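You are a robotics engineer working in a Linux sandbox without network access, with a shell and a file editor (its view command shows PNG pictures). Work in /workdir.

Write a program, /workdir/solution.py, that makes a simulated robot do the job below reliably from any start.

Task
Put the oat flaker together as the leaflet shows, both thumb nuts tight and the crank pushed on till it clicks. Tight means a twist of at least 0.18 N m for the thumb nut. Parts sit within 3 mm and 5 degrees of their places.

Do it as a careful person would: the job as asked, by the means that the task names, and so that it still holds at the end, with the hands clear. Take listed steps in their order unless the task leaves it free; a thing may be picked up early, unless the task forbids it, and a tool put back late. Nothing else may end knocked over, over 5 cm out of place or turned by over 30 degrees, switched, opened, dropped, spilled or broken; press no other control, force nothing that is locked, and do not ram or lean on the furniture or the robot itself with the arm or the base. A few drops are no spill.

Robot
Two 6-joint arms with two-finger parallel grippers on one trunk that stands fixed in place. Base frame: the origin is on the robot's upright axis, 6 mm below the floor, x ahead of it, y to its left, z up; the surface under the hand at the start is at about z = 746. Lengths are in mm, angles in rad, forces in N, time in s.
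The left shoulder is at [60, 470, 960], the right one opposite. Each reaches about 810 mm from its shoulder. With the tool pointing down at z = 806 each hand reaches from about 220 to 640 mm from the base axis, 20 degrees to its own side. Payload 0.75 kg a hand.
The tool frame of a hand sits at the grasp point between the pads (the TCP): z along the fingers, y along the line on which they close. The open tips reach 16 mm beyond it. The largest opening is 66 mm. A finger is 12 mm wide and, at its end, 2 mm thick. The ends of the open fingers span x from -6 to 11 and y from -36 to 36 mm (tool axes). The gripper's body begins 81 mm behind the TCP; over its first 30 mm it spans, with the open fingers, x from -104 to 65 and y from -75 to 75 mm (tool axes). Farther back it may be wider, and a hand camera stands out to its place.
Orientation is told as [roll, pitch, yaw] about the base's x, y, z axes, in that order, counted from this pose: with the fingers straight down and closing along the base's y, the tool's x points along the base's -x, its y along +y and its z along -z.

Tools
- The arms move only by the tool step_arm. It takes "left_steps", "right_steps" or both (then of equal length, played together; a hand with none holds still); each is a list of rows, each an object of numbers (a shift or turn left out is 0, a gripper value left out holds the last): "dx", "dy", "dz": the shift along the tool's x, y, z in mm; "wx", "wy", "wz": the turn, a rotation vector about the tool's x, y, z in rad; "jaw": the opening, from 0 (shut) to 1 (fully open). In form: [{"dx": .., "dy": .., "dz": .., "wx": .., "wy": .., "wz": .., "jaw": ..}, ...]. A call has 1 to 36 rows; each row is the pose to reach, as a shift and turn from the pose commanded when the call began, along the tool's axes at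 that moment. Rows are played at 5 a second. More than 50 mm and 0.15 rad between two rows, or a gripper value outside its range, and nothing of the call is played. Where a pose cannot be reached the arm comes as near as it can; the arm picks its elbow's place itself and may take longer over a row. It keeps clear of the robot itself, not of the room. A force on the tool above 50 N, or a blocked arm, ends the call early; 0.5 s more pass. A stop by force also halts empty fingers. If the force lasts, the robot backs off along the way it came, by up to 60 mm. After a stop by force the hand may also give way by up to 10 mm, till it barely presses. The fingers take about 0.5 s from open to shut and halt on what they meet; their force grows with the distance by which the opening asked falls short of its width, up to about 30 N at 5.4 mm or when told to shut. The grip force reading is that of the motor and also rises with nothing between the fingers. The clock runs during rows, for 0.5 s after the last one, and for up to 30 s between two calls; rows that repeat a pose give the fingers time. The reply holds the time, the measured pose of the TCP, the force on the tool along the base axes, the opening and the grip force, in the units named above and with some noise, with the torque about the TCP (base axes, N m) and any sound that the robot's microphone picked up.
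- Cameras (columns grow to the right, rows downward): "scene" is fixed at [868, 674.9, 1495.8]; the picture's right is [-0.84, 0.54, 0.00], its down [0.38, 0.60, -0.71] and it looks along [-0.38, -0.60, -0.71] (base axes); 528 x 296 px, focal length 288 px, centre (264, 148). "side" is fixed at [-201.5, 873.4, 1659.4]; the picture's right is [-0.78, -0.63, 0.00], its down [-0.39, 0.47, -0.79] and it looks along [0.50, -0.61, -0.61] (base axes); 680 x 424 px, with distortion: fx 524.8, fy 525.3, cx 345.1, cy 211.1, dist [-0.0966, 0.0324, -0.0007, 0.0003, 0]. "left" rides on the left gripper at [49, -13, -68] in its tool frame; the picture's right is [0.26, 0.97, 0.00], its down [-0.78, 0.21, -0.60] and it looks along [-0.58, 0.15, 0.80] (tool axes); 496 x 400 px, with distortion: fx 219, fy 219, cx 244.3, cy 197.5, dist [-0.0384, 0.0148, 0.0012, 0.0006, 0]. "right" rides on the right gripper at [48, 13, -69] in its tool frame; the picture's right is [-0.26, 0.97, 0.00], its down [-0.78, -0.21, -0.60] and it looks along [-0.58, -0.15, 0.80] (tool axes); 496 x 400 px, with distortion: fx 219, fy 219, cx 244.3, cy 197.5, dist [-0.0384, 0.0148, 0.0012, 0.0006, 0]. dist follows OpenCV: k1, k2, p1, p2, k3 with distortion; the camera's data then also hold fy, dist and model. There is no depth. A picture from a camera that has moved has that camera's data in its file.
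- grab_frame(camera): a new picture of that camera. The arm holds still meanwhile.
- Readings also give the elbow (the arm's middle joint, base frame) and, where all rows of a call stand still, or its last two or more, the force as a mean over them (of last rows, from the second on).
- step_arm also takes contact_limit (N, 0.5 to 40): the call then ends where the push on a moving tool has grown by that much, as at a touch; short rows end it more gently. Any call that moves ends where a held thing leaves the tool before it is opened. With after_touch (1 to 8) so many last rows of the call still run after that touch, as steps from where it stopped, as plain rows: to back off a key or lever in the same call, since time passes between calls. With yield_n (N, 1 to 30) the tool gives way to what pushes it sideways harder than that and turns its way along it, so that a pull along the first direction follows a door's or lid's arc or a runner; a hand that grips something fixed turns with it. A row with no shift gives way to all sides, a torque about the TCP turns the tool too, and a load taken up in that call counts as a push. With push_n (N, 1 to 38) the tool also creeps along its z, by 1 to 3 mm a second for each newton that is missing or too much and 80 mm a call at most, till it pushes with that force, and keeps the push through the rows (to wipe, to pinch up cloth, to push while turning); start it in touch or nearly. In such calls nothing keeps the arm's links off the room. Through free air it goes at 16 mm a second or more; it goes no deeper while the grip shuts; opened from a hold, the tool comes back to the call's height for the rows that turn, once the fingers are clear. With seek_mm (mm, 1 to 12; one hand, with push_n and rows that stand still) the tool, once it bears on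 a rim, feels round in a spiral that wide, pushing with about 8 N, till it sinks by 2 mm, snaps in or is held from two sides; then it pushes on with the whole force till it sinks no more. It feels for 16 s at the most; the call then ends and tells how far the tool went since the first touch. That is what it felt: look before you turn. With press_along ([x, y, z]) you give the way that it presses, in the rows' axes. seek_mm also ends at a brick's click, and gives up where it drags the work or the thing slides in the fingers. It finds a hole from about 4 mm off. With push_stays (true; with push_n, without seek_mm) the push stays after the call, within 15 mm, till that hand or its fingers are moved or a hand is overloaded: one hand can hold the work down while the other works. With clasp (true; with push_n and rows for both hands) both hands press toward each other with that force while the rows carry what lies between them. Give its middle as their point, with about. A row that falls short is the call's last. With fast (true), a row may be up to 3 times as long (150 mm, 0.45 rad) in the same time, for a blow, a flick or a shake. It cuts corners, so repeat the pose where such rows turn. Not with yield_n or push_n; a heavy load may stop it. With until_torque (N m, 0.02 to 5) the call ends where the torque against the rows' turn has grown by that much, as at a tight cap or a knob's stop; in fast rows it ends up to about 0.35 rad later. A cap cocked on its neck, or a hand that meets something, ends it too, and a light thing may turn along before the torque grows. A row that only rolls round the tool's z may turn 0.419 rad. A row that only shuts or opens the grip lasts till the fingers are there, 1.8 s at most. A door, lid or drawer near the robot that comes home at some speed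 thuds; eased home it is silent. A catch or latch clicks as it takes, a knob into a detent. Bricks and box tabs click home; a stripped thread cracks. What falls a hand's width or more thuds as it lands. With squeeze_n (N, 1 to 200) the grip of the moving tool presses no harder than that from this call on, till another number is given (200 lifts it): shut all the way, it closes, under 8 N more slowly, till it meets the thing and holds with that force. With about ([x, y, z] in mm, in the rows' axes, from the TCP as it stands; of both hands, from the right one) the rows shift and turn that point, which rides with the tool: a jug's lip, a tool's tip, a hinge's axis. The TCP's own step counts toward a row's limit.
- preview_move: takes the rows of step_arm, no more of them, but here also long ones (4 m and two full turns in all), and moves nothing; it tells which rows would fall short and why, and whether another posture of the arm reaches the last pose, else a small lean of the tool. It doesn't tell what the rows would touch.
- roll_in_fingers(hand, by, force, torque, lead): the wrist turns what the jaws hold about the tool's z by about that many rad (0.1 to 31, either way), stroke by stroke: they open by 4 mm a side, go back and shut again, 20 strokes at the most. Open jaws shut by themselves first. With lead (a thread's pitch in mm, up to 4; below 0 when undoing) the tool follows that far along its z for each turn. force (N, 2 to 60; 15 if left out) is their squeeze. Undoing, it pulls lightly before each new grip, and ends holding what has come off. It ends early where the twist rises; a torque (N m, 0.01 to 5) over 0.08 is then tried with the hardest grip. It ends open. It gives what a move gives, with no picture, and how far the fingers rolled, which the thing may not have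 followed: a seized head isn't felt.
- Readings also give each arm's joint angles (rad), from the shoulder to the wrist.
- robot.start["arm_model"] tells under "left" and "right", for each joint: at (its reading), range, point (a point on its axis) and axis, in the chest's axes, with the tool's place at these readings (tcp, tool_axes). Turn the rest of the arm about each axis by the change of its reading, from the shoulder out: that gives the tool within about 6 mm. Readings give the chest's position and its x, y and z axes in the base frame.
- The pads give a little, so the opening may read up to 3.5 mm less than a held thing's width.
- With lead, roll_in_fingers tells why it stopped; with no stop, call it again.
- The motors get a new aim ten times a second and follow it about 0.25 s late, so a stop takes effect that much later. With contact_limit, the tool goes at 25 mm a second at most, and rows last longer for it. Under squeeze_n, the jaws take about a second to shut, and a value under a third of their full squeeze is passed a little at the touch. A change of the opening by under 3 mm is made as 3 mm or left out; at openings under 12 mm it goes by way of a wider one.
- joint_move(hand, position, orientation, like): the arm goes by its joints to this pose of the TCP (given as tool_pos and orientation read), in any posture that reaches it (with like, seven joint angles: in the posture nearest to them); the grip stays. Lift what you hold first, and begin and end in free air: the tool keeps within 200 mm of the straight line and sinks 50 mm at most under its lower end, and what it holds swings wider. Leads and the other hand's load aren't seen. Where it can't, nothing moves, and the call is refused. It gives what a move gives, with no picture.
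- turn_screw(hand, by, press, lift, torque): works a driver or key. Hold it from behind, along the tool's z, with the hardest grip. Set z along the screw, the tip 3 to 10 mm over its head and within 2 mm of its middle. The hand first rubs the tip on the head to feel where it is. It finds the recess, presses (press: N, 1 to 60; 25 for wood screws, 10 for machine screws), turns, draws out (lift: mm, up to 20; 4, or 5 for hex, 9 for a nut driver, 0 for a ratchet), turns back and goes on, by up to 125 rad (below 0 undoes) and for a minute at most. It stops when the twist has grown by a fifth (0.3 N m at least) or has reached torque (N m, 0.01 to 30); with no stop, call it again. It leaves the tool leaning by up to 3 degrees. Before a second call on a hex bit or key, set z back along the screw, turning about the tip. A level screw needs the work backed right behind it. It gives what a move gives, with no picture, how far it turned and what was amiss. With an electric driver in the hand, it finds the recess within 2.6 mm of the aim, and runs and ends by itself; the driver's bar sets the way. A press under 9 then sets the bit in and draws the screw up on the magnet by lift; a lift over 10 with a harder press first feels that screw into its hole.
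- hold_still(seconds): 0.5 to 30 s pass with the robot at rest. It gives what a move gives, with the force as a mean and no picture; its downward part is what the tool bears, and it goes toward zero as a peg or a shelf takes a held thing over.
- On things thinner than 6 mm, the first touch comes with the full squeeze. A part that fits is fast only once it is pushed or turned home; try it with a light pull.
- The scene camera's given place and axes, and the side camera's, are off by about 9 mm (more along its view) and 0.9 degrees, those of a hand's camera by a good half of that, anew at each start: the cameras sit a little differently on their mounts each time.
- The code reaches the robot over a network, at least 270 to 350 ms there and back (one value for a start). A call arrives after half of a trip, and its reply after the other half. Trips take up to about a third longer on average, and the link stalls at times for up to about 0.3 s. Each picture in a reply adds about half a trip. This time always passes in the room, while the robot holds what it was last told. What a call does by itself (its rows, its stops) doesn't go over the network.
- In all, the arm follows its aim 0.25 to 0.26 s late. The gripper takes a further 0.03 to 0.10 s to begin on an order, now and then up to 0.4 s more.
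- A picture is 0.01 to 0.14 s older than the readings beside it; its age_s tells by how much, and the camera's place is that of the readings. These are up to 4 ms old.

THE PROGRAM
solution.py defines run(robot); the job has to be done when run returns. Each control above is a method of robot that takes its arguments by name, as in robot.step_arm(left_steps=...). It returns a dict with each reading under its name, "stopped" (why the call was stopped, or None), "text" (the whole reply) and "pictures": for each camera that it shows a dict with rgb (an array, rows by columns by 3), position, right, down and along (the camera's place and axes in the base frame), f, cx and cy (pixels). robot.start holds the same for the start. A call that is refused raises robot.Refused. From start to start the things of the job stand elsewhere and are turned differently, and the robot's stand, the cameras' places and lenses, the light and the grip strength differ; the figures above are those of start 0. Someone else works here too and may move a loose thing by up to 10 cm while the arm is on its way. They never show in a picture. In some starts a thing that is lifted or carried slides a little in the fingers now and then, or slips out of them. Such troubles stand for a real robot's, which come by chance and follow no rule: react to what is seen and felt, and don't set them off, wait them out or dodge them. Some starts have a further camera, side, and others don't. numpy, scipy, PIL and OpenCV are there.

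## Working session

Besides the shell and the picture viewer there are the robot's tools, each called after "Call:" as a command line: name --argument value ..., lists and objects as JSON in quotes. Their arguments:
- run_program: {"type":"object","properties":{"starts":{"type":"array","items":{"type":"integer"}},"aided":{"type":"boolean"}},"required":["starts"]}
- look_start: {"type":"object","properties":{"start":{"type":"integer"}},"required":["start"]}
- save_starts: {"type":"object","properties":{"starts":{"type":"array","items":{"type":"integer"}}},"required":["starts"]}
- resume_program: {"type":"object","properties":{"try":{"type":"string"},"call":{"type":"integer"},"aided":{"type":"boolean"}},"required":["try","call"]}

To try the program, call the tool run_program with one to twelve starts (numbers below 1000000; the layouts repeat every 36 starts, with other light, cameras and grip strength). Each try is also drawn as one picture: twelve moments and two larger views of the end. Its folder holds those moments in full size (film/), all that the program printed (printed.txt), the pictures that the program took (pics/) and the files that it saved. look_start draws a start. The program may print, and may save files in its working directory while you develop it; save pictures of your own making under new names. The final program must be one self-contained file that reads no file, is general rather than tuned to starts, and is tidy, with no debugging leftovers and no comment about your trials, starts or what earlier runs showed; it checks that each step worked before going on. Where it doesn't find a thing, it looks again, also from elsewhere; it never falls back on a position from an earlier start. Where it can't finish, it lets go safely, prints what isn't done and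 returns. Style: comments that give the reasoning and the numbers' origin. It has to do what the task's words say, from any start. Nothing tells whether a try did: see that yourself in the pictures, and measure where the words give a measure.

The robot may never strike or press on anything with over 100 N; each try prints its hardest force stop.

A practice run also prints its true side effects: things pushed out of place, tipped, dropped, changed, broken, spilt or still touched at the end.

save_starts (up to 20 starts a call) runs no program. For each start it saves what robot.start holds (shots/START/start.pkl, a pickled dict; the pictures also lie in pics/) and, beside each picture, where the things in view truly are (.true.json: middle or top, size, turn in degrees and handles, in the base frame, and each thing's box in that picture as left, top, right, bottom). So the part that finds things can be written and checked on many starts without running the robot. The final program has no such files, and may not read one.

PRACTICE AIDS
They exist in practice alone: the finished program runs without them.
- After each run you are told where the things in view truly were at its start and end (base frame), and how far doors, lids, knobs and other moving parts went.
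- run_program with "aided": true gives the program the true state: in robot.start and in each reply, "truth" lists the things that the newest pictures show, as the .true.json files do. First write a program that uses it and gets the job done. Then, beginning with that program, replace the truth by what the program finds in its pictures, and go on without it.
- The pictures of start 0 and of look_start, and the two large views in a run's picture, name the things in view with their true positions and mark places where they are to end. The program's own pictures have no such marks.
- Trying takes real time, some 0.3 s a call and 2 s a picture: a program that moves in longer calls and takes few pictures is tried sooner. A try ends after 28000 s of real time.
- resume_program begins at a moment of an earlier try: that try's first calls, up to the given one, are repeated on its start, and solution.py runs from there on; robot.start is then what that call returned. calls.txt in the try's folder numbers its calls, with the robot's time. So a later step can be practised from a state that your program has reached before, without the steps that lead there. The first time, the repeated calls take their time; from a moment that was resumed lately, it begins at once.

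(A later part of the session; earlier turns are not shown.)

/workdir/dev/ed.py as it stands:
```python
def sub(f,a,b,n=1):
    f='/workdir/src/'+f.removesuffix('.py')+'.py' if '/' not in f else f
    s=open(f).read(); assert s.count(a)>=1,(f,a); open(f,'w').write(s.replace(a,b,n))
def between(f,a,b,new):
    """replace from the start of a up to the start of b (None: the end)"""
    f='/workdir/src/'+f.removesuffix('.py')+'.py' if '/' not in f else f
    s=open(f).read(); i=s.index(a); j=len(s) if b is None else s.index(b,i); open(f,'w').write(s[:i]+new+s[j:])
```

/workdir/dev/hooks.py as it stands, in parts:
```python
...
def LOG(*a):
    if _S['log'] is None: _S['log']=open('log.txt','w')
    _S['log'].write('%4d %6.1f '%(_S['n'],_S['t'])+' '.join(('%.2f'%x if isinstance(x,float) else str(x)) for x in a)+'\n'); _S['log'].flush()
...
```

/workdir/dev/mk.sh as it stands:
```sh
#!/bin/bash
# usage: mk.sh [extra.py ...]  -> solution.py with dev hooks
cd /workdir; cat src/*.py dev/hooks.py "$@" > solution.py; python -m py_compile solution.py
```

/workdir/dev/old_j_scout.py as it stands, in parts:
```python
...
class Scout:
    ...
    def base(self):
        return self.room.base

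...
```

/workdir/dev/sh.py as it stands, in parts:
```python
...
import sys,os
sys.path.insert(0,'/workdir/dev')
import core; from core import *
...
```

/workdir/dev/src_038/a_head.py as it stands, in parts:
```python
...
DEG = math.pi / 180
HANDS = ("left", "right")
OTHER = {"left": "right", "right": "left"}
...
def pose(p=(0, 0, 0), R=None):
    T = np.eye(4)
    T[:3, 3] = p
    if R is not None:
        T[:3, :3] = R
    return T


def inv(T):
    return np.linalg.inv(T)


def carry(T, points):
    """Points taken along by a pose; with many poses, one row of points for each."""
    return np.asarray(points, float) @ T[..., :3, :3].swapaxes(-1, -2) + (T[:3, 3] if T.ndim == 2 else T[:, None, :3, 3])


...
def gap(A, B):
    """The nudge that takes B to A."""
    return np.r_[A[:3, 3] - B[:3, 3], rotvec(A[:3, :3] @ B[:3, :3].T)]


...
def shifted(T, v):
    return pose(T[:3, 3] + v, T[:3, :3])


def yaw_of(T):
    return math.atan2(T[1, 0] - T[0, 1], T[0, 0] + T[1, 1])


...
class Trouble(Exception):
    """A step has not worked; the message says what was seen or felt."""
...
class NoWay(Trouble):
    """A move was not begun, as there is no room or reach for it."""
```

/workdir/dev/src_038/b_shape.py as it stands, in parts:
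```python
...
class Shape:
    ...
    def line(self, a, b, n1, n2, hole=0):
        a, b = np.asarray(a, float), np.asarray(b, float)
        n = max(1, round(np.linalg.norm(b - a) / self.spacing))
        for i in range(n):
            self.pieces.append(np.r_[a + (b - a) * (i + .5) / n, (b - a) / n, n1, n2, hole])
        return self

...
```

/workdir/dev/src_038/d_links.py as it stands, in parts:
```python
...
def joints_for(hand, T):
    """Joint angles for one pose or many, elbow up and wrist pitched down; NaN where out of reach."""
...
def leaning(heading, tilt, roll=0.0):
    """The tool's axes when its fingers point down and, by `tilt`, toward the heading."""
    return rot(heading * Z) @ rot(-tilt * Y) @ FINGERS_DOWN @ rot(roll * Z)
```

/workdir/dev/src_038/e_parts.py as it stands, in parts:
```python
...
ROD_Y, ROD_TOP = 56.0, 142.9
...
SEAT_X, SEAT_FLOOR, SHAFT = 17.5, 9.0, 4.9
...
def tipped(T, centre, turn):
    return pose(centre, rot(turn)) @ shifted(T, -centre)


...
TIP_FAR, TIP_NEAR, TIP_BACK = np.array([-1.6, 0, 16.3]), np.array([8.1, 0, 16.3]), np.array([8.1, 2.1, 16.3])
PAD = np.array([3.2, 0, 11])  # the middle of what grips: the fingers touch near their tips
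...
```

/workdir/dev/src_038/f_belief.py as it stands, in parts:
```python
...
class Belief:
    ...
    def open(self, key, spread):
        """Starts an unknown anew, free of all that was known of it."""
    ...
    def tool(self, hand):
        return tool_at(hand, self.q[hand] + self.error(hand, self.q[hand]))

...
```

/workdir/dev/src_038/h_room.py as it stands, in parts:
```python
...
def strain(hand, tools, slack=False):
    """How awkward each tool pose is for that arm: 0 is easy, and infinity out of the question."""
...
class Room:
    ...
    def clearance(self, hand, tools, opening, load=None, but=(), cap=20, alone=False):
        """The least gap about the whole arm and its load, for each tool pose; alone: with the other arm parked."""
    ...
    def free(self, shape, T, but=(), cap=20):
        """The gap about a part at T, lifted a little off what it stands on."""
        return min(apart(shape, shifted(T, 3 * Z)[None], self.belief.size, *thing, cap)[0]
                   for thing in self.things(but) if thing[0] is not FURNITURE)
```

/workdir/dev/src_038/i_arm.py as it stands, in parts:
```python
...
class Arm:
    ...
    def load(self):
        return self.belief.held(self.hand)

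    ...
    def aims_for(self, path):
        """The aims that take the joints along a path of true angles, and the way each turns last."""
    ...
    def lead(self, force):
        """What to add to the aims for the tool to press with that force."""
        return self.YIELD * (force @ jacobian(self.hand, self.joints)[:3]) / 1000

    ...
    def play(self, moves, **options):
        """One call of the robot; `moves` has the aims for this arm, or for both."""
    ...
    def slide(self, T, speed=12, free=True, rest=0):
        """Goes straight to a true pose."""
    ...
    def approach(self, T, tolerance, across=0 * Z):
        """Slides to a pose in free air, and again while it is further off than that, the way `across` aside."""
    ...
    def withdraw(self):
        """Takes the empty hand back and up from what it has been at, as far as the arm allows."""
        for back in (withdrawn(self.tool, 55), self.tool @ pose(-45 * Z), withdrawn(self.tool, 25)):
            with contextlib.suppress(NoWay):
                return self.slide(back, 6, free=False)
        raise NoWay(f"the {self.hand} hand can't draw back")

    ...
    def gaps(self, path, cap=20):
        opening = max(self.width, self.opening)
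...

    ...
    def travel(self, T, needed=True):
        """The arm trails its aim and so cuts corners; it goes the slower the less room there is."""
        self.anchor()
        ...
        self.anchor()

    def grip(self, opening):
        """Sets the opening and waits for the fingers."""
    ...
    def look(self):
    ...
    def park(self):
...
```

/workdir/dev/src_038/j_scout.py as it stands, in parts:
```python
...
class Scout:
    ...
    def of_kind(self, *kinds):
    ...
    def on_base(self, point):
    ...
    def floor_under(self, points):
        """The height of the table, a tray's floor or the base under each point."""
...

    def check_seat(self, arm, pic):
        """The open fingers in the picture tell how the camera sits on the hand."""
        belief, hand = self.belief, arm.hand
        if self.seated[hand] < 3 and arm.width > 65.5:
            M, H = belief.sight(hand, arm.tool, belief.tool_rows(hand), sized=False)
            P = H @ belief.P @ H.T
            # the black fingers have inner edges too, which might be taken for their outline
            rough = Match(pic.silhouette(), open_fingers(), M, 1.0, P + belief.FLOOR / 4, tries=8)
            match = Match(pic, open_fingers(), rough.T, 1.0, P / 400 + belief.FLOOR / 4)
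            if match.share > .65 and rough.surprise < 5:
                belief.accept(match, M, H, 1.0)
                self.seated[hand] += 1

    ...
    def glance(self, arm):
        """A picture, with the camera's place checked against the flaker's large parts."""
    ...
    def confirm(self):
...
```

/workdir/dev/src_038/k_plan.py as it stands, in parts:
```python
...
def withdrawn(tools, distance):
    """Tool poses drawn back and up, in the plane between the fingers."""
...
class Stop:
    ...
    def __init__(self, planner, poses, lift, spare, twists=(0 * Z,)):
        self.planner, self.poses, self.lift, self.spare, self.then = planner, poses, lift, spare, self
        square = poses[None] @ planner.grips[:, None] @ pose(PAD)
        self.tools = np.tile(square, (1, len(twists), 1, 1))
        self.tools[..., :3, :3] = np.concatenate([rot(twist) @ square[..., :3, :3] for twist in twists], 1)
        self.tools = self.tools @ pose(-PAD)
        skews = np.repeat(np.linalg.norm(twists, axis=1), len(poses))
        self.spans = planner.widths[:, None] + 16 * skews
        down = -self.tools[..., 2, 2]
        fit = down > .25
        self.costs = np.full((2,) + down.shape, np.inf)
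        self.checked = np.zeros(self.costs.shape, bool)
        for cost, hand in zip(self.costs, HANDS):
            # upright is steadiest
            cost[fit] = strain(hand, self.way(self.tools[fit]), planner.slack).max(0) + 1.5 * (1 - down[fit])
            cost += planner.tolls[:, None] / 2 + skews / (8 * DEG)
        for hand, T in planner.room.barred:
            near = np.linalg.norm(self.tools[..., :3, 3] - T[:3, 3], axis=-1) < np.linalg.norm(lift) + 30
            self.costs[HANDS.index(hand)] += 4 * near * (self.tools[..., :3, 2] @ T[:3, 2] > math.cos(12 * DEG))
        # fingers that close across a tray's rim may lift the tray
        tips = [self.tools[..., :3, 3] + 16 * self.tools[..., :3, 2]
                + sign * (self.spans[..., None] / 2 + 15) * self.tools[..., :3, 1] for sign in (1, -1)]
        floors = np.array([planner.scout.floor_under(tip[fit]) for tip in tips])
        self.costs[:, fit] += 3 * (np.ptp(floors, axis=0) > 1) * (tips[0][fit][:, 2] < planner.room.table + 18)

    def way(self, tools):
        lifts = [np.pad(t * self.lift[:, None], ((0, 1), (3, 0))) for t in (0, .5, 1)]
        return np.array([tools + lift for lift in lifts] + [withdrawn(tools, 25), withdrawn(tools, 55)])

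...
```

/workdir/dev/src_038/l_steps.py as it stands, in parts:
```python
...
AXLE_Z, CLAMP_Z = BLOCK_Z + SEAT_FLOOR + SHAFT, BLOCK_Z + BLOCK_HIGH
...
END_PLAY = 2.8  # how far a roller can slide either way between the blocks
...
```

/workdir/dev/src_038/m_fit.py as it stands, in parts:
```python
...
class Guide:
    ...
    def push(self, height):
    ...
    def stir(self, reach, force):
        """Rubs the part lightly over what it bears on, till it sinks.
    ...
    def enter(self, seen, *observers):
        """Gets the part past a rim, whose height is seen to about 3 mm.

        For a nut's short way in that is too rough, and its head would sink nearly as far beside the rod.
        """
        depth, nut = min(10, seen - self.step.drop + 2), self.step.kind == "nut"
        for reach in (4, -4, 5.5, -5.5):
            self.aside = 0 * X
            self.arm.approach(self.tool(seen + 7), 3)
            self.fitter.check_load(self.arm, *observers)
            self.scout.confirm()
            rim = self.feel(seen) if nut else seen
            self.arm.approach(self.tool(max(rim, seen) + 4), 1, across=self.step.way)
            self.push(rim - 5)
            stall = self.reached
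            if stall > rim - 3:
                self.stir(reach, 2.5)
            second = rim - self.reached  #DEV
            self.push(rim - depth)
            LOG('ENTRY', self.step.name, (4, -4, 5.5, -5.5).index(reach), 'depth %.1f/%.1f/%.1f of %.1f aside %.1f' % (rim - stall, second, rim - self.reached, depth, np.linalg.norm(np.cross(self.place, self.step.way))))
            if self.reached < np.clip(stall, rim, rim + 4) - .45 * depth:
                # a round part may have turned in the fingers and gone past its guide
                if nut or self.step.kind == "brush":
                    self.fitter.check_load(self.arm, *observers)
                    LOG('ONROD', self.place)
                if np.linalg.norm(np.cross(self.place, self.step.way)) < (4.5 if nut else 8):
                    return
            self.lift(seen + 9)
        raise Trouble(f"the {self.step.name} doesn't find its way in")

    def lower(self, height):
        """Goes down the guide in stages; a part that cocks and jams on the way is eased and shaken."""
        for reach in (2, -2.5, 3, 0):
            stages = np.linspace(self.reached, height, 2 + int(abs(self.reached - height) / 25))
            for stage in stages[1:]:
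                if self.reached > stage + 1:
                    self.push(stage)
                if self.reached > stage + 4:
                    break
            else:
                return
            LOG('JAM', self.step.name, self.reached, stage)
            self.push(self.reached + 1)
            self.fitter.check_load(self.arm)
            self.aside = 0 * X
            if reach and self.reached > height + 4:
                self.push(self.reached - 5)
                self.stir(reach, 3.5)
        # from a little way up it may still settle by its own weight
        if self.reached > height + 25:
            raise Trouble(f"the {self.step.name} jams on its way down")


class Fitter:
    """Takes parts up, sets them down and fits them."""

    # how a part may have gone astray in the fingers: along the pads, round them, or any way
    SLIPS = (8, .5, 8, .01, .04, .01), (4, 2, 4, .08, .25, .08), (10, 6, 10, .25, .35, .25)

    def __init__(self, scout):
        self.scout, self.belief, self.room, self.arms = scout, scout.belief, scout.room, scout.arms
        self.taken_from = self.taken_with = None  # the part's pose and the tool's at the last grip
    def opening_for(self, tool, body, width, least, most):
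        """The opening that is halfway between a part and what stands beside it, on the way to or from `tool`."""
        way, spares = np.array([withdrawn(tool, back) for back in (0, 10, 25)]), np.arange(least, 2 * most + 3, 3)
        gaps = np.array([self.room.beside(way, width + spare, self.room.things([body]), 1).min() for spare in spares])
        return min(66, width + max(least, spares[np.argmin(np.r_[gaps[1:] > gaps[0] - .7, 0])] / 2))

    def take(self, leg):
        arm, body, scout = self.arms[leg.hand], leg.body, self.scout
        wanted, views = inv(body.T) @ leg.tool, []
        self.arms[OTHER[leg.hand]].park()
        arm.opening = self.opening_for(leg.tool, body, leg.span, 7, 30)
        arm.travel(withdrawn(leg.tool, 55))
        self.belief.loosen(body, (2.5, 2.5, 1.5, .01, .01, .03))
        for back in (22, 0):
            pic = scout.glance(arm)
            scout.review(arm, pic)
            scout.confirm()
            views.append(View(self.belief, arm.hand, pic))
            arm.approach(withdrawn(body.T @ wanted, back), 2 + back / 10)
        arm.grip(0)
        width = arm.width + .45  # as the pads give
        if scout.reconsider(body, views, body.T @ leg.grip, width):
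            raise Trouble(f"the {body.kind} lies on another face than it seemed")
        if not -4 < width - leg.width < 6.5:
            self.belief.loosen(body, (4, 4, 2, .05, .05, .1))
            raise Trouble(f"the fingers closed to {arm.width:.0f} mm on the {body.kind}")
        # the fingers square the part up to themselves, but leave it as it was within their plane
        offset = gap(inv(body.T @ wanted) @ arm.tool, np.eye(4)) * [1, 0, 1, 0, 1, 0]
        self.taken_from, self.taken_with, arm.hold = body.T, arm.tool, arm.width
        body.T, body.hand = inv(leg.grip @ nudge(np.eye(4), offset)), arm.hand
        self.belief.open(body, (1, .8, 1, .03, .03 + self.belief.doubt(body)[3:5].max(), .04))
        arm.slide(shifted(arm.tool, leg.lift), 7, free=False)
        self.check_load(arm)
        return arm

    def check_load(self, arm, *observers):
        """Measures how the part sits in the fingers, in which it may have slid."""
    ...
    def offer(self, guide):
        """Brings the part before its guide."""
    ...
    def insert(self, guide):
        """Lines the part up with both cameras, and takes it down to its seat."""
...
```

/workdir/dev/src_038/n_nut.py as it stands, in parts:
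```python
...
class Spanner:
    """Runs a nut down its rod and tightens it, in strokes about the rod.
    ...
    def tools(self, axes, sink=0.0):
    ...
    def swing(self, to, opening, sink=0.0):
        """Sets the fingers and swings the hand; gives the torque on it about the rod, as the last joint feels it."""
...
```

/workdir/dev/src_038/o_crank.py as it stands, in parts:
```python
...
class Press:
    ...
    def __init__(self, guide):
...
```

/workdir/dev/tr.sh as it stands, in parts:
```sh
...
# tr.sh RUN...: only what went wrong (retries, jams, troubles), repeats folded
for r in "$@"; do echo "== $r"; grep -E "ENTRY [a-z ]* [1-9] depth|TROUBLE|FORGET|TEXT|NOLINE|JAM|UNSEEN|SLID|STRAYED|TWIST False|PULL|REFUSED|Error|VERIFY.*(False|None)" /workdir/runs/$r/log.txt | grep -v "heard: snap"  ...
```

```bash
cd /workdir; cat > /tmp/e1.py <<'EOF'
import sys; sys.path.insert(0,'/workdir/dev')
from ed import *
# tray rims
sub('j_scout','''    def check_seat(self, arm, pic):''','''    def straddle(self, tools, openings):
        """How low the fingertips reach, under 18 mm above the table, where they have a tray's edge between them."""
        middles = tools[:, :3, 3] + TIP_NEAR[2] * tools[:, :3, 2]
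        floors = [self.floor_under(middles + np.c_[sign * openings / 2] * tools[:, :3, 1]) for sign in (1, 0, -1)]
        return (np.ptp(floors, axis=0) > 1) * np.maximum(self.room.table + 18 - middles[:, 2], 0)

    def check_seat(self, arm, pic):''')
between('k_plan','''        tips = [self.tools[..., :3, 3] + 16''','''    def way(self''','''        self.costs[:, fit] += np.interp(planner.scout.straddle(self.tools[fit], self.spans[fit] + 30), (0, 3, 12), (0, 2, 4))

''')
sub('m_fit','''        return min(66, width + max(least, spares[np.argmin(np.r_[gaps[1:] > gaps[0] - .7, 0])] / 2))''',
'''        free = (gaps > gaps[0] - .7) & (self.scout.straddle(tool[None], width + spares) < 3)
        return min(66, width + max(least, spares[np.argmin(np.r_[free[1:], 0])] / 2))''')
sub('m_fit','''        if not -4 < width - leg.width < 6.5:''','''        # by a tray's rim, which is 6 mm thick, the fingers may have got that as well
        if not -4 < width - leg.width < (3.3 if scout.straddle(arm.tool[None], width + 6)[0] > 3 else 6.5):''')
# entering and lowering
sub('m_fit','''        for reach in (4, -4, 5.5, -5.5):
            self.aside''','''        for again, reach in enumerate((4, -4, 5.5, -5.5)):
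            self.aside''')
sub('m_fit','''            if stall > rim - 3:
''','''            if stall > rim - 3 or again:
''')
sub('m_fit','''(4, -4, 5.5, -5.5).index(reach), 'depth''','''again, 'depth''')
between('m_fit','''    def lower(self, height):''','''class Fitter''','''    def peck(self, reach):
        """Sets the part down anew, each time further aside, as rubbing may drag a loose guide along; says if it sank."""
        stall = self.reached
        for share in (0, .3, -.3, .7, -.7):
            self.aside = share * reach * X
            self.push(stall + 3)
            if not share:
                self.fitter.check_load(self.arm)
            self.push(stall - 6)
            LOG('   peck', share * reach, self.place)
            if self.reached < stall - 2.5:
                return True
        self.aside = 0 * X
        return False

    def lower(self, height):
        """Goes down the guide in stages, on which a part may cock or catch on a side's posts."""
        for reach in (2, -2.5, 3, -2, 0):
            stages = np.linspace(self.reached, height, 2 + int(abs(self.reached - height) / 25))
            for stage in stages[1:]:
                if self.reached > stage + 1:
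                    self.push(stage)
                if self.reached > stage + 4:
                    break
            else:
                return
            LOG('JAM', self.step.name, self.reached, stage)
            if reach and not self.peck(reach):
                self.stir(reach, 3.5)
        # from a little way up it may still settle by its own weight
        if self.reached > height + 25:
            raise Trouble(f"the {self.step.name} jams on its way down")


''')
EOF
python /tmp/e1.py; grep -h "JAM" runs/03[3-8]_start*/log.txt | awk '{k=$4; if(k=="left"||k=="right"||k=="long"||k=="short") {k=$5; h=$6; s=$7} else {h=$5; s=$6}; a[k]=a[k]" "int(h+.5)"/"int(s+.5)} END{for(k in a) print k": "a[k]}' | cut -c1-700
```

```text
side:  128/117 41/37 113/108 128/118 101/95 116/111 121/106 128/118 121/105 40/35 125/111
block:  11/0 12/0 42/36 44/35 42/34 43/38 42/23 41/34 41/34 42/34 42/33 43/36 42/34 25/17 12/0 5/0 44/36 41/25
plate:  19/0 11/0 8/0 11/0 10/0
clamp:  11/3 23/17 24/19 25/18 9/3 11/3 23/18 8/3 24/20 24/17 22/17 9/3 24/18 9/3 24/17 8/3 25/18 10/3 12/3 9/3 10/3 10/3 10/3 9/3 11/3 23/17 10/3 9/3
```

```bash
cd /workdir; cat > /tmp/e2.py <<'EOF'
import sys; sys.path.insert(0,'/workdir/dev')
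from ed import *
between('o_crank','''    def __init__(self, guide):''','''    @property
    def axis''','''    def __init__(self, guide):
        self.guide, self.scout = guide, guide.scout
        self.left, self.right = (guide.fitter.arms[hand] for hand in HANDS)
        self.lean = None  # the left tool's axes

''')
between('o_crank','''    def brace(self):''','''        left.slide(shifted(left.tool, 25''','''    def prop(self, R, back):
        """The left tool with the upper edge of its tips on the shaft's line, that far out from the block."""
        return pose(self.scout.on_base((-SEAT_X, ROD_Y + 9, AXLE_Z + 1.5)) + back * self.axis - R @ TIP_NEAR, R)

    @property
    def tips(self):
        """How far the left tips are from the block, and from the shaft's line."""
        miss = gap(self.left.tool, self.prop(self.lean, 0))[:3]
        return miss @ self.axis, np.linalg.norm(np.cross(miss, self.axis))

    def brace(self):
        """Brings the left fingertips to the shaft, which barely stands out of its block."""
        arm, scout, yaw = self.left, self.scout, yaw_of(self.scout.base.T)
        axes = np.array([leaning(yaw - turn * DEG, tilt * DEG)
                         for turn in (105, 90, 75, 60, 45) for tilt in (45, 55, 65, 75, 85)])
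        near, far = (np.array([self.prop(R, back) for R in axes]) for back in (5, 25))
        costs = np.maximum(strain(arm.hand, near), strain(arm.hand, far)) + 2 * axes[:, :, 2] @ self.axis
        costs[arm.room.clearance(arm.hand, near, 0, but=scout.of_kind("long roller"), cap=3) < 1.5] = np.inf
        if costs.min() == np.inf:
            raise NoWay("the left hand can't reach the end of the long roller")
        self.lean, arm.opening = axes[costs.argmin()], 0.0
        arm.travel(self.prop(self.lean, 25))
        scout.glance(arm)
        scout.confirm()
        self.touch()

    def touch(self):
        """The soft arm skids aside by as much as it aims beyond the shaft, so a further touch aims where that was felt."""
        aim = -2
        for _ in range(3):
            self.left.slide(shifted(self.left.tool, 6 * self.axis), 4, free=False)
            self.left.approach(self.prop(self.lean, 10), 1.5, across=self.axis)
            self.left.slide(self.prop(self.lean, aim), 2, free=False, rest=1)
            out, aside = self.tips
            LOG('BRACE', 'aim %.1f out %.1f aside %.1f' % (aim, out, aside), gap(self.left.tool, self.prop(self.lean, 0))[:3])
            if aside < 2.5:
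                break
            aim = np.clip(out - 1, -2, 5)
        self.squeeze({}, [1, 1])

    def squeeze(self, stands, forces):
        """Presses along the shaft with one force for each row: the left hand, and any other from its pose in `stands`."""
        moves = {}
        for arm, T in {self.left: self.prop(self.lean, self.tips[0] - 1), **stands}.items():
            rest = arm.aims_for([joints_for(arm.hand, T)])[0][0]
            pushes = [self.axis * (force if arm is self.right else -force - self.LEAD) for force in forces]
            moves[arm] = [rest + arm.lead(push) for push in pushes]
        list(moves)[-1].play(moves, fast=True)

    def pulse(self, force):
        """Pushes briefly, as an arm that stays far behind its aim for 0.6 s counts as blocked."""
        if self.tips[1] > 4.5:
            self.touch()
        stand = pose(self.right.tool[:3, 3] + 1.5 * self.axis, self.guide.tool(0)[:3, :3])
        with contextlib.suppress(Stopped, NoWay):
            self.squeeze({self.right: stand}, [5, force, force, 4, 1])
        LOG('PRESS', force, self.clicked, self.guide.place, 'tips %.1f %.1f' % self.tips)

    def run(self):
        guide, left = self.guide, self.left
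        guide.fitter.offer(guide)
        self.brace()
        self.right.heard = ""
        guide.enter(guide.rims[0])
        guide.lower(END_PLAY + 1)
        for force in range(8, 30, 3):
            # the hub slides easily up to its catch; if it doesn't, it isn't on the shaft
            if not self.clicked and (force < 15 or guide.reached < END_PLAY + 6):
                self.pulse(force)
''')
EOF
python /tmp/e2.py; cat src/o_crank.py | sed -n 1,25p; grep -n "squeeze\|stands" src/*.py | grep -v "^src/i_arm\|^src/n_nut"; cat dev/dry.py | head -70
```

```text
# ---------------------------------------------------------------- the crank

class Press:
    """Pushes the crank on till it clicks; before that it would fall off if it were let go.

    That takes more than the loose base stands, so the shut left fingers hold against the shaft's other end.
    """

    LEAD = 3.0  # N, by which the left hand pushes harder: the roller slides at 2 and the base at about 12

    def __init__(self, guide):
        self.guide, self.scout = guide, guide.scout
        self.left, self.right = (guide.fitter.arms[hand] for hand in HANDS)
        self.lean = None  # the left tool's axes

    @property
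    def axis(self):
        return self.scout.base.T[:3, 1]

    @property
    def clicked(self):
        return any(sound in self.right.heard for sound in ("snap", "click"))

    def prop(self, R, back):
        """The left tool with the upper edge of its tips on the shaft's line, that far out from the block."""
src/e_parts.py:177:# The robot's own deck, which overhangs the table when the robot stands close, and the arms' feet on it.
src/h_room.py:3:# Seen from the flaker's base, which stands square to the table: the table top, the wall some
src/h_room.py:71:        """Each thing that stands in the room, as shape, pose and size."""
src/h_room.py:117:        """The gap about a part at T, lifted a little off what it stands on."""
src/j_scout.py:97:        """The flaker stands loose, so where a large part of it isn't as expected, the whole may have slid."""
src/m_fit.py:148:        """The opening that is halfway between a part and what stands beside it, on the way to or from `tool`."""
src/o_crank.py:6:    That takes more than the loose base stands, so the shut left fingers hold against the shaft's other end.
src/o_crank.py:35:        """Brings the left fingertips to the shaft, which barely stands out of its block."""
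src/o_crank.py:62:        self.squeeze({}, [1, 1])
src/o_crank.py:64:    def squeeze(self, stands, forces):
src/o_crank.py:65:        """Presses along the shaft with one force for each row: the left hand, and any other from its pose in `stands`."""
src/o_crank.py:67:        for arm, T in {self.left: self.prop(self.lean, self.tips[0] - 1), **stands}.items():
src/o_crank.py:79:            self.squeeze({self.right: stand}, [5, force, force, 4, 1])
"""dry.py RUN...: kinematic dry run of solution.py's work() from a prepared belief; pictures are stubbed"""
import sys,os,pickle,glob,time
os.environ["OMP_NUM_THREADS"]=os.environ["OPENBLAS_NUM_THREADS"]="1"
os.makedirs('/tmp/dry%d'%os.getpid(),exist_ok=True); os.chdir('/tmp/dry%d'%os.getpid())
exec(compile(open('/workdir/solution.py').read(),'/workdir/solution.py','exec'))
class Fake:
    class Refused(Exception): pass
    def __init__(s): s.start={}; s.t=0; s.stop=0
    def bind(s,job):
        s.job=job; s.cmd={h:job.arms[h].aim.copy() for h in HANDS}; s.q={h:job.belief.q[h].copy() for h in HANDS}; s.w=dict(job.belief.jaws)
    def rep(s,stopped=None):
        r=dict(stopped=stopped,text='',time_s=s.t)
        for h in HANDS:
            sg=-1 if h=='left' else 1
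            r[h+'_joint angles']=np.insert(s.q[h]*[sg,1,1,sg,1,sg],2,0); T=tool_at(h,s.q[h]); r[h+'_tool_pos']=T[:3,3]; r[h+'_orientation']=Rotation.from_matrix(T[:3,:3]@FINGERS_DOWN).as_euler('xyz'); r[h+'_gripper_width']=s.w[h]; r[h+'_ft_force']=[0,0,0]; r[h+'_moment']=[0,0,0]
        return r
    def go(s,h,T):
        c=joints_for(h,T); assert np.isfinite(c).all(),'unreachable'; s.cmd[h]=c; tau=s.job.belief.torques(h,c); d=Arm.DRAG+Arm.DRAG_PER_TORQUE*abs(tau)
        s.q[h]=np.clip(s.q[h],c+Arm.SAG*tau-d,c+Arm.SAG*tau+d); s.t+=.2
    def joint_move(s,hand,position,orientation,like): s.go(hand,pose(position,Rotation.from_euler('xyz',orientation).as_matrix()@FINGERS_DOWN)); return s.rep()
    def hold_still(s,seconds): return s.rep()
    def step_arm(s,**k):
        for h in HANDS:
            if h+'_steps' in k:
                T=tool_at(h,s.cmd[h]); assert len(k[h+'_steps'])<=36
                for r in k[h+'_steps']:
                    s.go(h,T@pose([r['dx'],r['dy'],r['dz']],rot([r['wx'],r['wy'],r['wz']]))); s.w[h]=max(r['jaw']*66,s.stop if r['jaw']==0 and not (_S.get('kind')=='crank' and any(st.kind=='crank' and st.body for st in s.job.steps) and not s.job.arms[h].load) else 0)
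        s.t+=.9; r=s.rep(); r['text']='heard: snap'*('left_steps' in k and 'right_steps' in k); return r
Arm.look=lambda s:None; Scout.glance=lambda s,a:None; Scout.review=lambda s,a,p:None; Scout.refresh=lambda s,*a:True; Scout.find_again=lambda s:None
View=lambda *a:None; Scout.reconsider=lambda *a:False
_check=lambda n:LOG('CP',n)
fake=Fake(); _wrap(Fitter,'take',before=lambda s,l: setattr(fake,'stop',l.width-.45))
exec(open('/workdir/dev/synth.py').read())
_wrap(Fitter,'take',before=lambda s,l: _S['legs'].append((round(l.cost,1),l.body.kind)))
for run_ in sys.argv[1:]:
    _S['legs']=[]; LOG('=====',run_)
    _S['robot']=_Spy(fake); _S['n']=0; fake.t=0; f='/workdir/dev/prep_%s.pkl'%run_; t=time.time()
    job=_S['job']=synth(int(run_)%36,None,int(run_)//36) if run_.isdigit() else _loads(open(f,'rb').read()) if os.path.exists(f) else _loads(pickle.load(open(sorted(glob.glob('/workdir/runs/%s/cp/*.pkl'%run_))[0],'rb'))['job'])
    for a in job.arms.values(): a.robot=_S['robot']
    job.fitter=Fitter(job.scout); job.steps=[]; _upgrade(job)
    job.scout.lost_at=None; job.room.unseen=0; job.fitter=Fitter(job.scout); fake.bind(job); have={k:len(job.scout.of_kind(k)) for k in KIT}; job.steps=[]
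    for st in leaflet():
        if have[st.kind]: have[st.kind]-=1; job.steps.append(st)
    try: job.work(); res='ok'
    except Trouble as e: res=repr(e)
    print(run_,res,'calls',_S['n'],'sim %.0f cpu %.0f'%(fake.t,time.time()-t),'legs',len(_S['legs']),[(float(c),k) for c,k in _S['legs'] if c>7],'NOT DONE '*any(not s.done for s in job.steps),*[s.name for s in job.steps if not s.done][:1],os.getcwd()*any(not s.done for s in job.steps),flush=True)
```

```bash
cd /workdir; python - <<'EOF'
import sys; sys.path.insert(0,'/workdir/dev')
from ed import *
sub('o_crank','''            self.left.slide(shifted(self.left.tool, 6 * self.axis), 4, free=False)
''','')
EOF
ls dev | head -80 | tr '\n' ' '; grep -l RESUME dev/*.py dev/*.sh | head; grep CHECKPOINT runs/038_start40/log.txt | grep -E "crank|clamp" | head; grep CHECKPOINT runs/038_start53/log.txt | grep -E "clamp|plate"; grep CHECKPOINT runs/038_start41/log.txt | grep -E "clamp|plate"; grep CHECKPOINT runs/038_start47/log.txt | grep -E "nut|hopper"
```

```text
G.json NOTES.md bases.py bases.txt bundle.py cal.pkl cmp.py core.py data.py dry.py e1.py e2.py e28.py e29.py e3.py e4.py e5.py ed.py ent.py ex1.py ex2.py ex3.py ex4.py ex5.py fake.py fitparts.py fric.pkl geo.py hooks.py lg.sh lib0.py lib1.py m.png m1.png m2.png m_scene.png m_side.png mk.sh models0.py models1.py mont.py moved.py nut.py old_g_search.py old_j_scout.py one.py prep_011_start1.pkl prep_011_start10.pkl prep_011_start14.pkl prep_011_start2.pkl prep_011_start3.pkl prep_011_start4.pkl prep_011_start5.pkl prep_011_start7.pkl prep_011_start8.pkl prep_011_start9.pkl probe_rows.pkl scales.json sh.py src_038 src_before_028 src_before_032 src_before_034 src_before_035 src_before_038 synth.py t1.py t10.py t11.py t12.py t13.py t14.py t15.py t16.py t17.py t18.py t19.py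 t2.py t20.py t21.py dev/hooks.py
dev/x2.py
dev/x3.py
dev/x4.py
dev/x5.py
dev/x6.py
 328  779.5 CHECKPOINT attempt left clamp cpu 67
 345  827.2 CHECKPOINT attempt left clamp cpu 75
 355  855.1 CHECKPOINT attempt left clamp cpu 78
 389  936.4 CHECKPOINT attempt right clamp cpu 84
 405  976.3 CHECKPOINT attempt right clamp cpu 87
 810 2129.7 CHECKPOINT attempt crank cpu 122
 827 2179.7 CHECKPOINT attempt crank cpu 131
 836 2199.4 CHECKPOINT attempt crank cpu 132
 856 2246.5 CHECKPOINT attempt crank cpu 139
 901 2357.0 CHECKPOINT attempt crank cpu 147
 266  645.7 CHECKPOINT attempt left clamp cpu 65
 289  707.6 CHECKPOINT attempt right clamp cpu 68
 363  889.7 CHECKPOINT attempt right clamp cpu 74
 380  927.9 CHECKPOINT attempt plate cpu 76
 289  693.6 CHECKPOINT attempt left clamp cpu 65
 321  766.6 CHECKPOINT attempt right clamp cpu 69
 344  817.4 CHECKPOINT attempt right clamp cpu 74
 367  892.6 CHECKPOINT attempt right clamp cpu 93
 395  976.3 CHECKPOINT attempt right clamp cpu 129
 422 1046.0 CHECKPOINT attempt right clamp cpu 147
 426 1058.8 CHECKPOINT attempt right clamp cpu 149
 463 1147.6 CHECKPOINT attempt plate cpu 154
 357  861.7 CHECKPOINT attempt left nut cpu 75
 507 1279.0 CHECKPOINT attempt right nut cpu 85
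 732 1911.3 CHECKPOINT attempt hopper cpu 100
```

```bash
cd /workdir; cat dev/x6.py | head -20; for d in runs/038_start*; do echo -n "${d##*start}: "; grep -E "STROKE|TWIST" $d/log.txt | awk '/STROKE/{if($NF==200) printf "%s ", $7} /TWIST/{printf "[%s %s turns %s tilt %s] ", $4,$6,$5,$7}'; echo; done
```

```text
RESUME='/workdir/runs/018_start7/cp/0501.pkl'
def resumed(job):
    arm=job.arms['right']; scout=job.scout; job.steps=leaflet()[11:]; step=job.steps[0]
    step.body=min(scout.of_kind('nut'),key=lambda b:b.T[1,3]); step.turns=5.9
    for b in scout.of_kind('nut'): b.fitted=True
    arm.opening=0; job.recover(step); job.work(); job.finish()
37: 0.22 0.51 0.70 0.67 [True left turns 6.33 tilt 22.50] 0.29 0.51 0.25 0.29 0.48 0.49 0.58 0.28 0.61 [True right turns 6.36 tilt 37.50] 
40: 0.09 0.20 0.35 0.31 0.19 0.26 0.32 0.15 0.27 [True right turns 6.86 tilt 7.50] 0.29 0.44 0.22 0.11 [True right turns 8.22 tilt 0.00] 
41: 0.25 0.40 0.29 0.18 0.14 0.39 0.24 0.28 0.41 [True left turns 6.36 tilt 30.00] 0.36 0.49 0.25 0.19 [True right turns 6.61 tilt 7.50] 
43: 0.25 0.46 0.54 0.40 [True left turns 6.44 tilt 7.50] 0.16 0.27 0.29 0.48 0.25 0.13 0.46 0.29 0.19 [True right turns 6.58 tilt 30.00] 
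45: 0.21 0.35 0.39 0.28 0.07 0.39 0.27 -0.00 0.37 [True left turns 6.69 tilt 22.50] 0.12 0.20 0.29 0.29 0.10 0.18 0.16 0.07 0.19 0.30 0.20 0.18 0.41 [True right turns 8.14 tilt 30.00] 
47: 0.05 0.22 0.21 0.06 0.28 0.27 0.13 0.30 0.24 [True left turns 7.03 tilt 7.50] 0.10 0.27 0.29 0.24 0.08 0.23 0.17 0.09 0.32 0.20 0.16 0.08 0.29 0.16 0.07 0.25 0.13 -0.06 [True right turns 8.28 tilt 30.00] 
48: 0.39 0.54 0.51 0.63 [True left turns 7.67 tilt 7.50] 0.32 0.29 0.39 0.48 0.81 [True left turns 7.58 tilt 37.50] 
49: 0.34 0.46 0.67 0.42 [True left turns 7.22 tilt 22.50] 0.45 0.36 0.46 0.58 [True right turns 7.11 tilt 0.00] 
51: 0.05 0.32 0.18 0.10 0.27 0.25 0.10 0.05 0.27 [True right turns 8.36 tilt 30.00] 0.20 0.34 0.32 0.13 [True right turns 8.11 tilt 0.00] 
53: 0.29 0.41 0.31 0.21 [True left turns 6.44 tilt 0.00] -0.00 0.32 0.26 0.14 -0.01 0.27 0.13 -0.01 0.21 0.14 0.11 0.26 0.13 0.05 0.12 0.23 0.06 0.05 [True left turns 8.28 tilt 37.50] 
55: 0.27 0.38 0.48 0.62 [True left turns 6.56 tilt 30.00] 0.22 0.31 0.38 0.32 0.26 0.27 0.31 0.21 0.41 [True right turns 7.47 tilt 30.00] 
57: 0.27 0.33 0.44 0.66 [True left turns 8.11 tilt 37.50] 0.17 0.33 0.05 0.46 0.55 0.49 0.40 0.39 0.67 [True right turns 7.58 tilt 37.50] 
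```

```bash
cd /workdir; cat > dev/x7.py <<'EOF'
RESUME='/workdir/runs/038_start47/cp/0507.pkl'
def resumed(job):
    step=[s for s in job.steps if s.name=='left nut'][0]; _S['kind']='nut'
    sp=Spanner(job.fitter,step); arm=sp.arm
    job.arms[OTHER[arm.hand]].park(); arm.opening=sp.width+12
    arm.travel(withdrawn(sp.tools(sp.axes)[sp.middle],30)); job.scout.glance(arm); arm.slide(sp.tools(sp.axes)[sp.middle],6)
    LOG('FREE cw',sp.swing(sp.middle+2,sp.width+12)); LOG('FREE ccw',sp.swing(sp.middle,sp.width+12))
    job.scout.glance(arm); arm.grip(0)
    T0=sp.tools(sp.axes)[sp.middle]; c=carry(T0,PAD)
    for a in range(2,50,2):
        r=arm.slide(tipped(T0,c,a*DEG*Z),3,free=False,rest=2)
        LOG('UNDO',a,'yaw %.1f'%((yaw_of(arm.tool@inv(T0)))/DEG),'torque %.3f'%(-(r[arm.hand+'_moment']@arm.tool[:3,2])/math.cos(sp.tilt)),'w',arm.width)
        if a%4==0: arm.look()
    arm.grip(40); arm.withdraw()
EOF
dev/mk.sh dev/x7.py
```

```text
(no output)
```

Call:
resume_program --try "038_start47" --call 507 --aided true

```text
start 47: the program ran to its end; ended at 1350 s after 45 calls; force stops 0; side effects: none; picture: runs/039_start47/film.png
truly, at the start (base frame, mm): flaker side middle [487.0, 441.0, 808.0], turned -81.0 degrees; bearing block middle [516.0, 321.0, 763.0], turned -81.0 degrees; bearing clamp middle [441.0, 311.0, 762.0], turned -157.0 degrees; flaker side middle [496.0, 385.0, 808.0], turned -81.0 degrees; bearing block middle [321.0, 159.0, 759.0], turned 114.0 degrees; bearing clamp middle [394.0, 233.0, 762.0], turned 46.0 degrees; flake cup middle [379.0, 414.0, 779.0], turned -81.0 degrees; top plate middle [316.0, 269.0, 761.0], turned -81.0 degrees; flaker brush middle [387.0, 350.0, 809.0], turned -81.0 degrees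; short roller middle [394.0, -251.0, 775.0], turned -173.0 degrees; long roller middle [466.0, -253.0, 775.0], turned -173.0 degrees; hopper middle [588.0, -202.0, 795.0], turned -83.0 degrees; hopper lid middle [573.0, -353.0, 772.0], turned -179.0 degrees; thumb nut middle [221.0, 408.0, 758.0], turned 177.0 degrees; thumb nut middle [265.0, 470.0, 758.0], turned -84.0 degrees; crank middle [439.0, -379.0, 764.0], turned 7.0 degrees
truly, at the end (base frame, mm): flaker side middle [474.0, 86.0, 821.0], turned 99.0 degrees; bearing block middle [489.0, -19.0, 856.0], turned 99.0 degrees; bearing clamp middle [474.0, 87.0, 873.0], turned 99.0 degrees; flaker side middle [490.0, -19.0, 821.0], turned 99.0 degrees; bearing block middle [474.0, 87.0, 856.0], turned 99.0 degrees; bearing clamp middle [490.0, -18.0, 873.0], turned -81.0 degrees; flake cup middle [483.0, 34.0, 791.0], turned -26.0 degrees; top plate middle [482.0, 33.0, 887.0], turned 98.0 degrees; flaker brush middle [386.0, 350.0, 809.0], turned -81.0 degrees; short roller middle [498.0, 39.0, 860.0], turned 9.0 degrees; long roller middle [467.0, 20.0, 860.0], turned 9.0 degrees; hopper middle [588.0, -202.0, 795.0], turned -83.0 degrees; hopper lid middle [574.0, -353.0, 772.0], turned -179.0 degrees; thumb nut middle [221.0, 408.0, 758.0], turned 177.0 degrees; thumb nut middle [473.0, 86.0, 903.0], turned 171.0 degrees; crank middle [439.0, -379.0, 764.0], turned 7.0 degrees
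```

```bash
cd /workdir; grep -E "FREE|UNDO|TRUTH" runs/039_start47/log.txt | grep -v "221.0" | cut -c13-90
```

```text
  TRUTH thumb nut [473.0, 86.0, 903.0] yaw 134.00 tilt 0 [894.0, 911.0]
FREE cw 0.10
FREE ccw -0.07
  TRUTH thumb nut [473.0, 86.0, 903.0] yaw 134.00 tilt 0 [894.0, 911.0]
UNDO 2 yaw 1.8 torque -0.151 w 23.40
UNDO 4 yaw 4.0 torque -0.118 w 23.40
  TRUTH thumb nut [473.0, 86.0, 903.0] yaw 135.00 tilt 0 [894.0, 911.0]
UNDO 6 yaw 5.6 torque -0.141 w 23.40
UNDO 8 yaw 7.9 torque -0.061 w 23.40
  TRUTH thumb nut [473.0, 86.0, 903.0] yaw 136.00 tilt 0 [894.0, 911.0]
UNDO 10 yaw 9.9 torque -0.116 w 23.10
UNDO 12 yaw 11.9 torque -0.114 w 23.10
  TRUTH thumb nut [473.0, 86.0, 903.0] yaw 137.00 tilt 0 [894.0, 911.0]
UNDO 14 yaw 13.9 torque -0.156 w 23.10
UNDO 16 yaw 16.0 torque -0.166 w 23.10
  TRUTH thumb nut [473.0, 86.0, 903.0] yaw 140.00 tilt 0 [894.0, 911.0]
UNDO 18 yaw 17.6 torque -0.166 w 23.10
UNDO 20 yaw 19.8 torque -0.131 w 23.10
  TRUTH thumb nut [473.0, 86.0, 903.0] yaw 144.00 tilt 0 [894.0, 911.0]
UNDO 22 yaw 21.8 torque -0.125 w 23.10
UNDO 24 yaw 23.9 torque -0.108 w 23.10
  TRUTH thumb nut [473.0, 86.0, 903.0] yaw 148.00 tilt 0 [894.0, 911.0]
UNDO 26 yaw 26.0 torque -0.097 w 23.10
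UNDO 28 yaw 27.8 torque -0.148 w 23.10
  TRUTH thumb nut [473.0, 86.0, 903.0] yaw 151.00 tilt 0 [894.0, 911.0]
UNDO 30 yaw 30.1 torque -0.147 w 23.10
UNDO 32 yaw 31.9 torque -0.071 w 23.10
  TRUTH thumb nut [473.0, 86.0, 903.0] yaw 155.00 tilt 0 [894.0, 911.0]
UNDO 34 yaw 33.8 torque -0.160 w 23.10
UNDO 36 yaw 36.3 torque -0.071 w 23.10
  TRUTH thumb nut [473.0, 86.0, 903.0] yaw 159.00 tilt 0 [894.0, 911.0]
UNDO 38 yaw 37.8 torque -0.158 w 23.10
UNDO 40 yaw 40.0 torque -0.023 w 23.10
  TRUTH thumb nut [473.0, 86.0, 903.0] yaw 163.00 tilt 0 [894.0, 911.0]
UNDO 42 yaw 42.2 torque -0.084 w 23.10
UNDO 44 yaw 43.9 torque -0.148 w 23.10
  TRUTH thumb nut [473.0, 86.0, 903.0] yaw 167.00 tilt 0 [894.0, 911.0]
UNDO 46 yaw 45.9 torque -0.041 w 23.10
UNDO 48 yaw 47.9 torque -0.147 w 23.10
  TRUTH thumb nut [473.0, 86.0, 903.0] yaw 171.00 tilt 0 [894.0, 911.0]
```

```bash
cd /workdir; awk '$1>=440 && $1<=507' runs/038_start47/log.txt | grep -E "STROKE|TRUTH thumb nut \[47" | sed -E 's/^ *([0-9]+) +[0-9.]+ +/\1 /; s/TRUTH thumb nut//; s/tilt.*//' | tr '\n' ';' | cut -c1-3500; echo
```

```text
441 STROKE turns 5.67 twist -0.01 friction 0.12 12;443 STROKE turns 5.78 twist -0.00 friction 0.07 12;445 STROKE turns 5.89 twist 0.01 friction 0.08 12;447 STROKE turns 6.00 twist -0.02 friction 0.08 12;449 STROKE turns 6.11 twist 0.03 friction 0.13 12;451  [474.0, 87.0, 903.0] yaw -87.00 ;453 STROKE turns 6.22 twist -0.02 friction 0.04 12;455 STROKE turns 6.33 twist -0.02 friction 0.07 12;457 STROKE turns 6.44 twist 0.03 friction 0.09 12;459 STROKE turns 6.56 twist 0.10 friction 0.15 12;461 STROKE turns 6.67 twist 0.08 friction 0.09 12;463  [474.0, 87.0, 903.0] yaw 134.00 ;465 STROKE turns 6.78 twist 0.11 friction 0.06 12;467  [474.0, 87.0, 903.0] yaw 134.00 ;469 STROKE turns 6.81 twist 0.05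 friction 0.11 200;471  [474.0, 87.0, 903.0] yaw 134.00 ;473 STROKE turns 6.83 twist 0.22 friction -0.00 200;475  [474.0, 87.0, 903.0] yaw 134.00 ;478 STROKE turns 6.86 twist 0.21 friction 0.08 200;480  [474.0, 87.0, 903.0] yaw 134.00 ;482 STROKE turns 6.89 twist 0.06 friction -0.03 200;484  [474.0, 87.0, 903.0] yaw 134.00 ;486 STROKE turns 6.92 twist 0.28 friction -0.13 200;488  [474.0, 87.0, 903.0] yaw 134.00 ;490 STROKE turns 6.94 twist 0.27 friction 0.08 200;492  [474.0, 86.0, 903.0] yaw 134.00 ;494 STROKE turns 6.97 twist 0.13 friction -0.07 200;496  [473.0, 86.0, 903.0] yaw 134.00 ;498 STROKE turns 7.00 twist 0.30 friction -0.15 200;500  [473.0, 86.0, 903.0] yaw 134.00 ;502 STROKE turns 7.03 twist 0.24 friction 0.08 200;504  [473.0, 86.0, 903.0] yaw 134.00 ;507  [473.0, 86.0, 903.0] yaw 134.00 ;
```

```bash
cd /workdir; ls runs/039_start47; ls shots | head -3; python - <<'EOF'
import json,glob
f=sorted(glob.glob('/workdir/shots/47/**/*.true.json',recursive=True))[0]
d=json.load(open(f))
d=d if isinstance(d,list) else d.get('things',d)
for t in d:
    if 'nut' in str(t): print(t)
EOF
grep -l -i "roll_in_fingers" runs/*/calls.txt | head
```

```text
calls.txt
cp
film
film.png
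joints.txt
log.txt
pics
printed.txt
shots
solution.py
0
1
10Traceback (most recent call last):
  File "<stdin>", line 2, in <module>
IndexError: list index out of range
```

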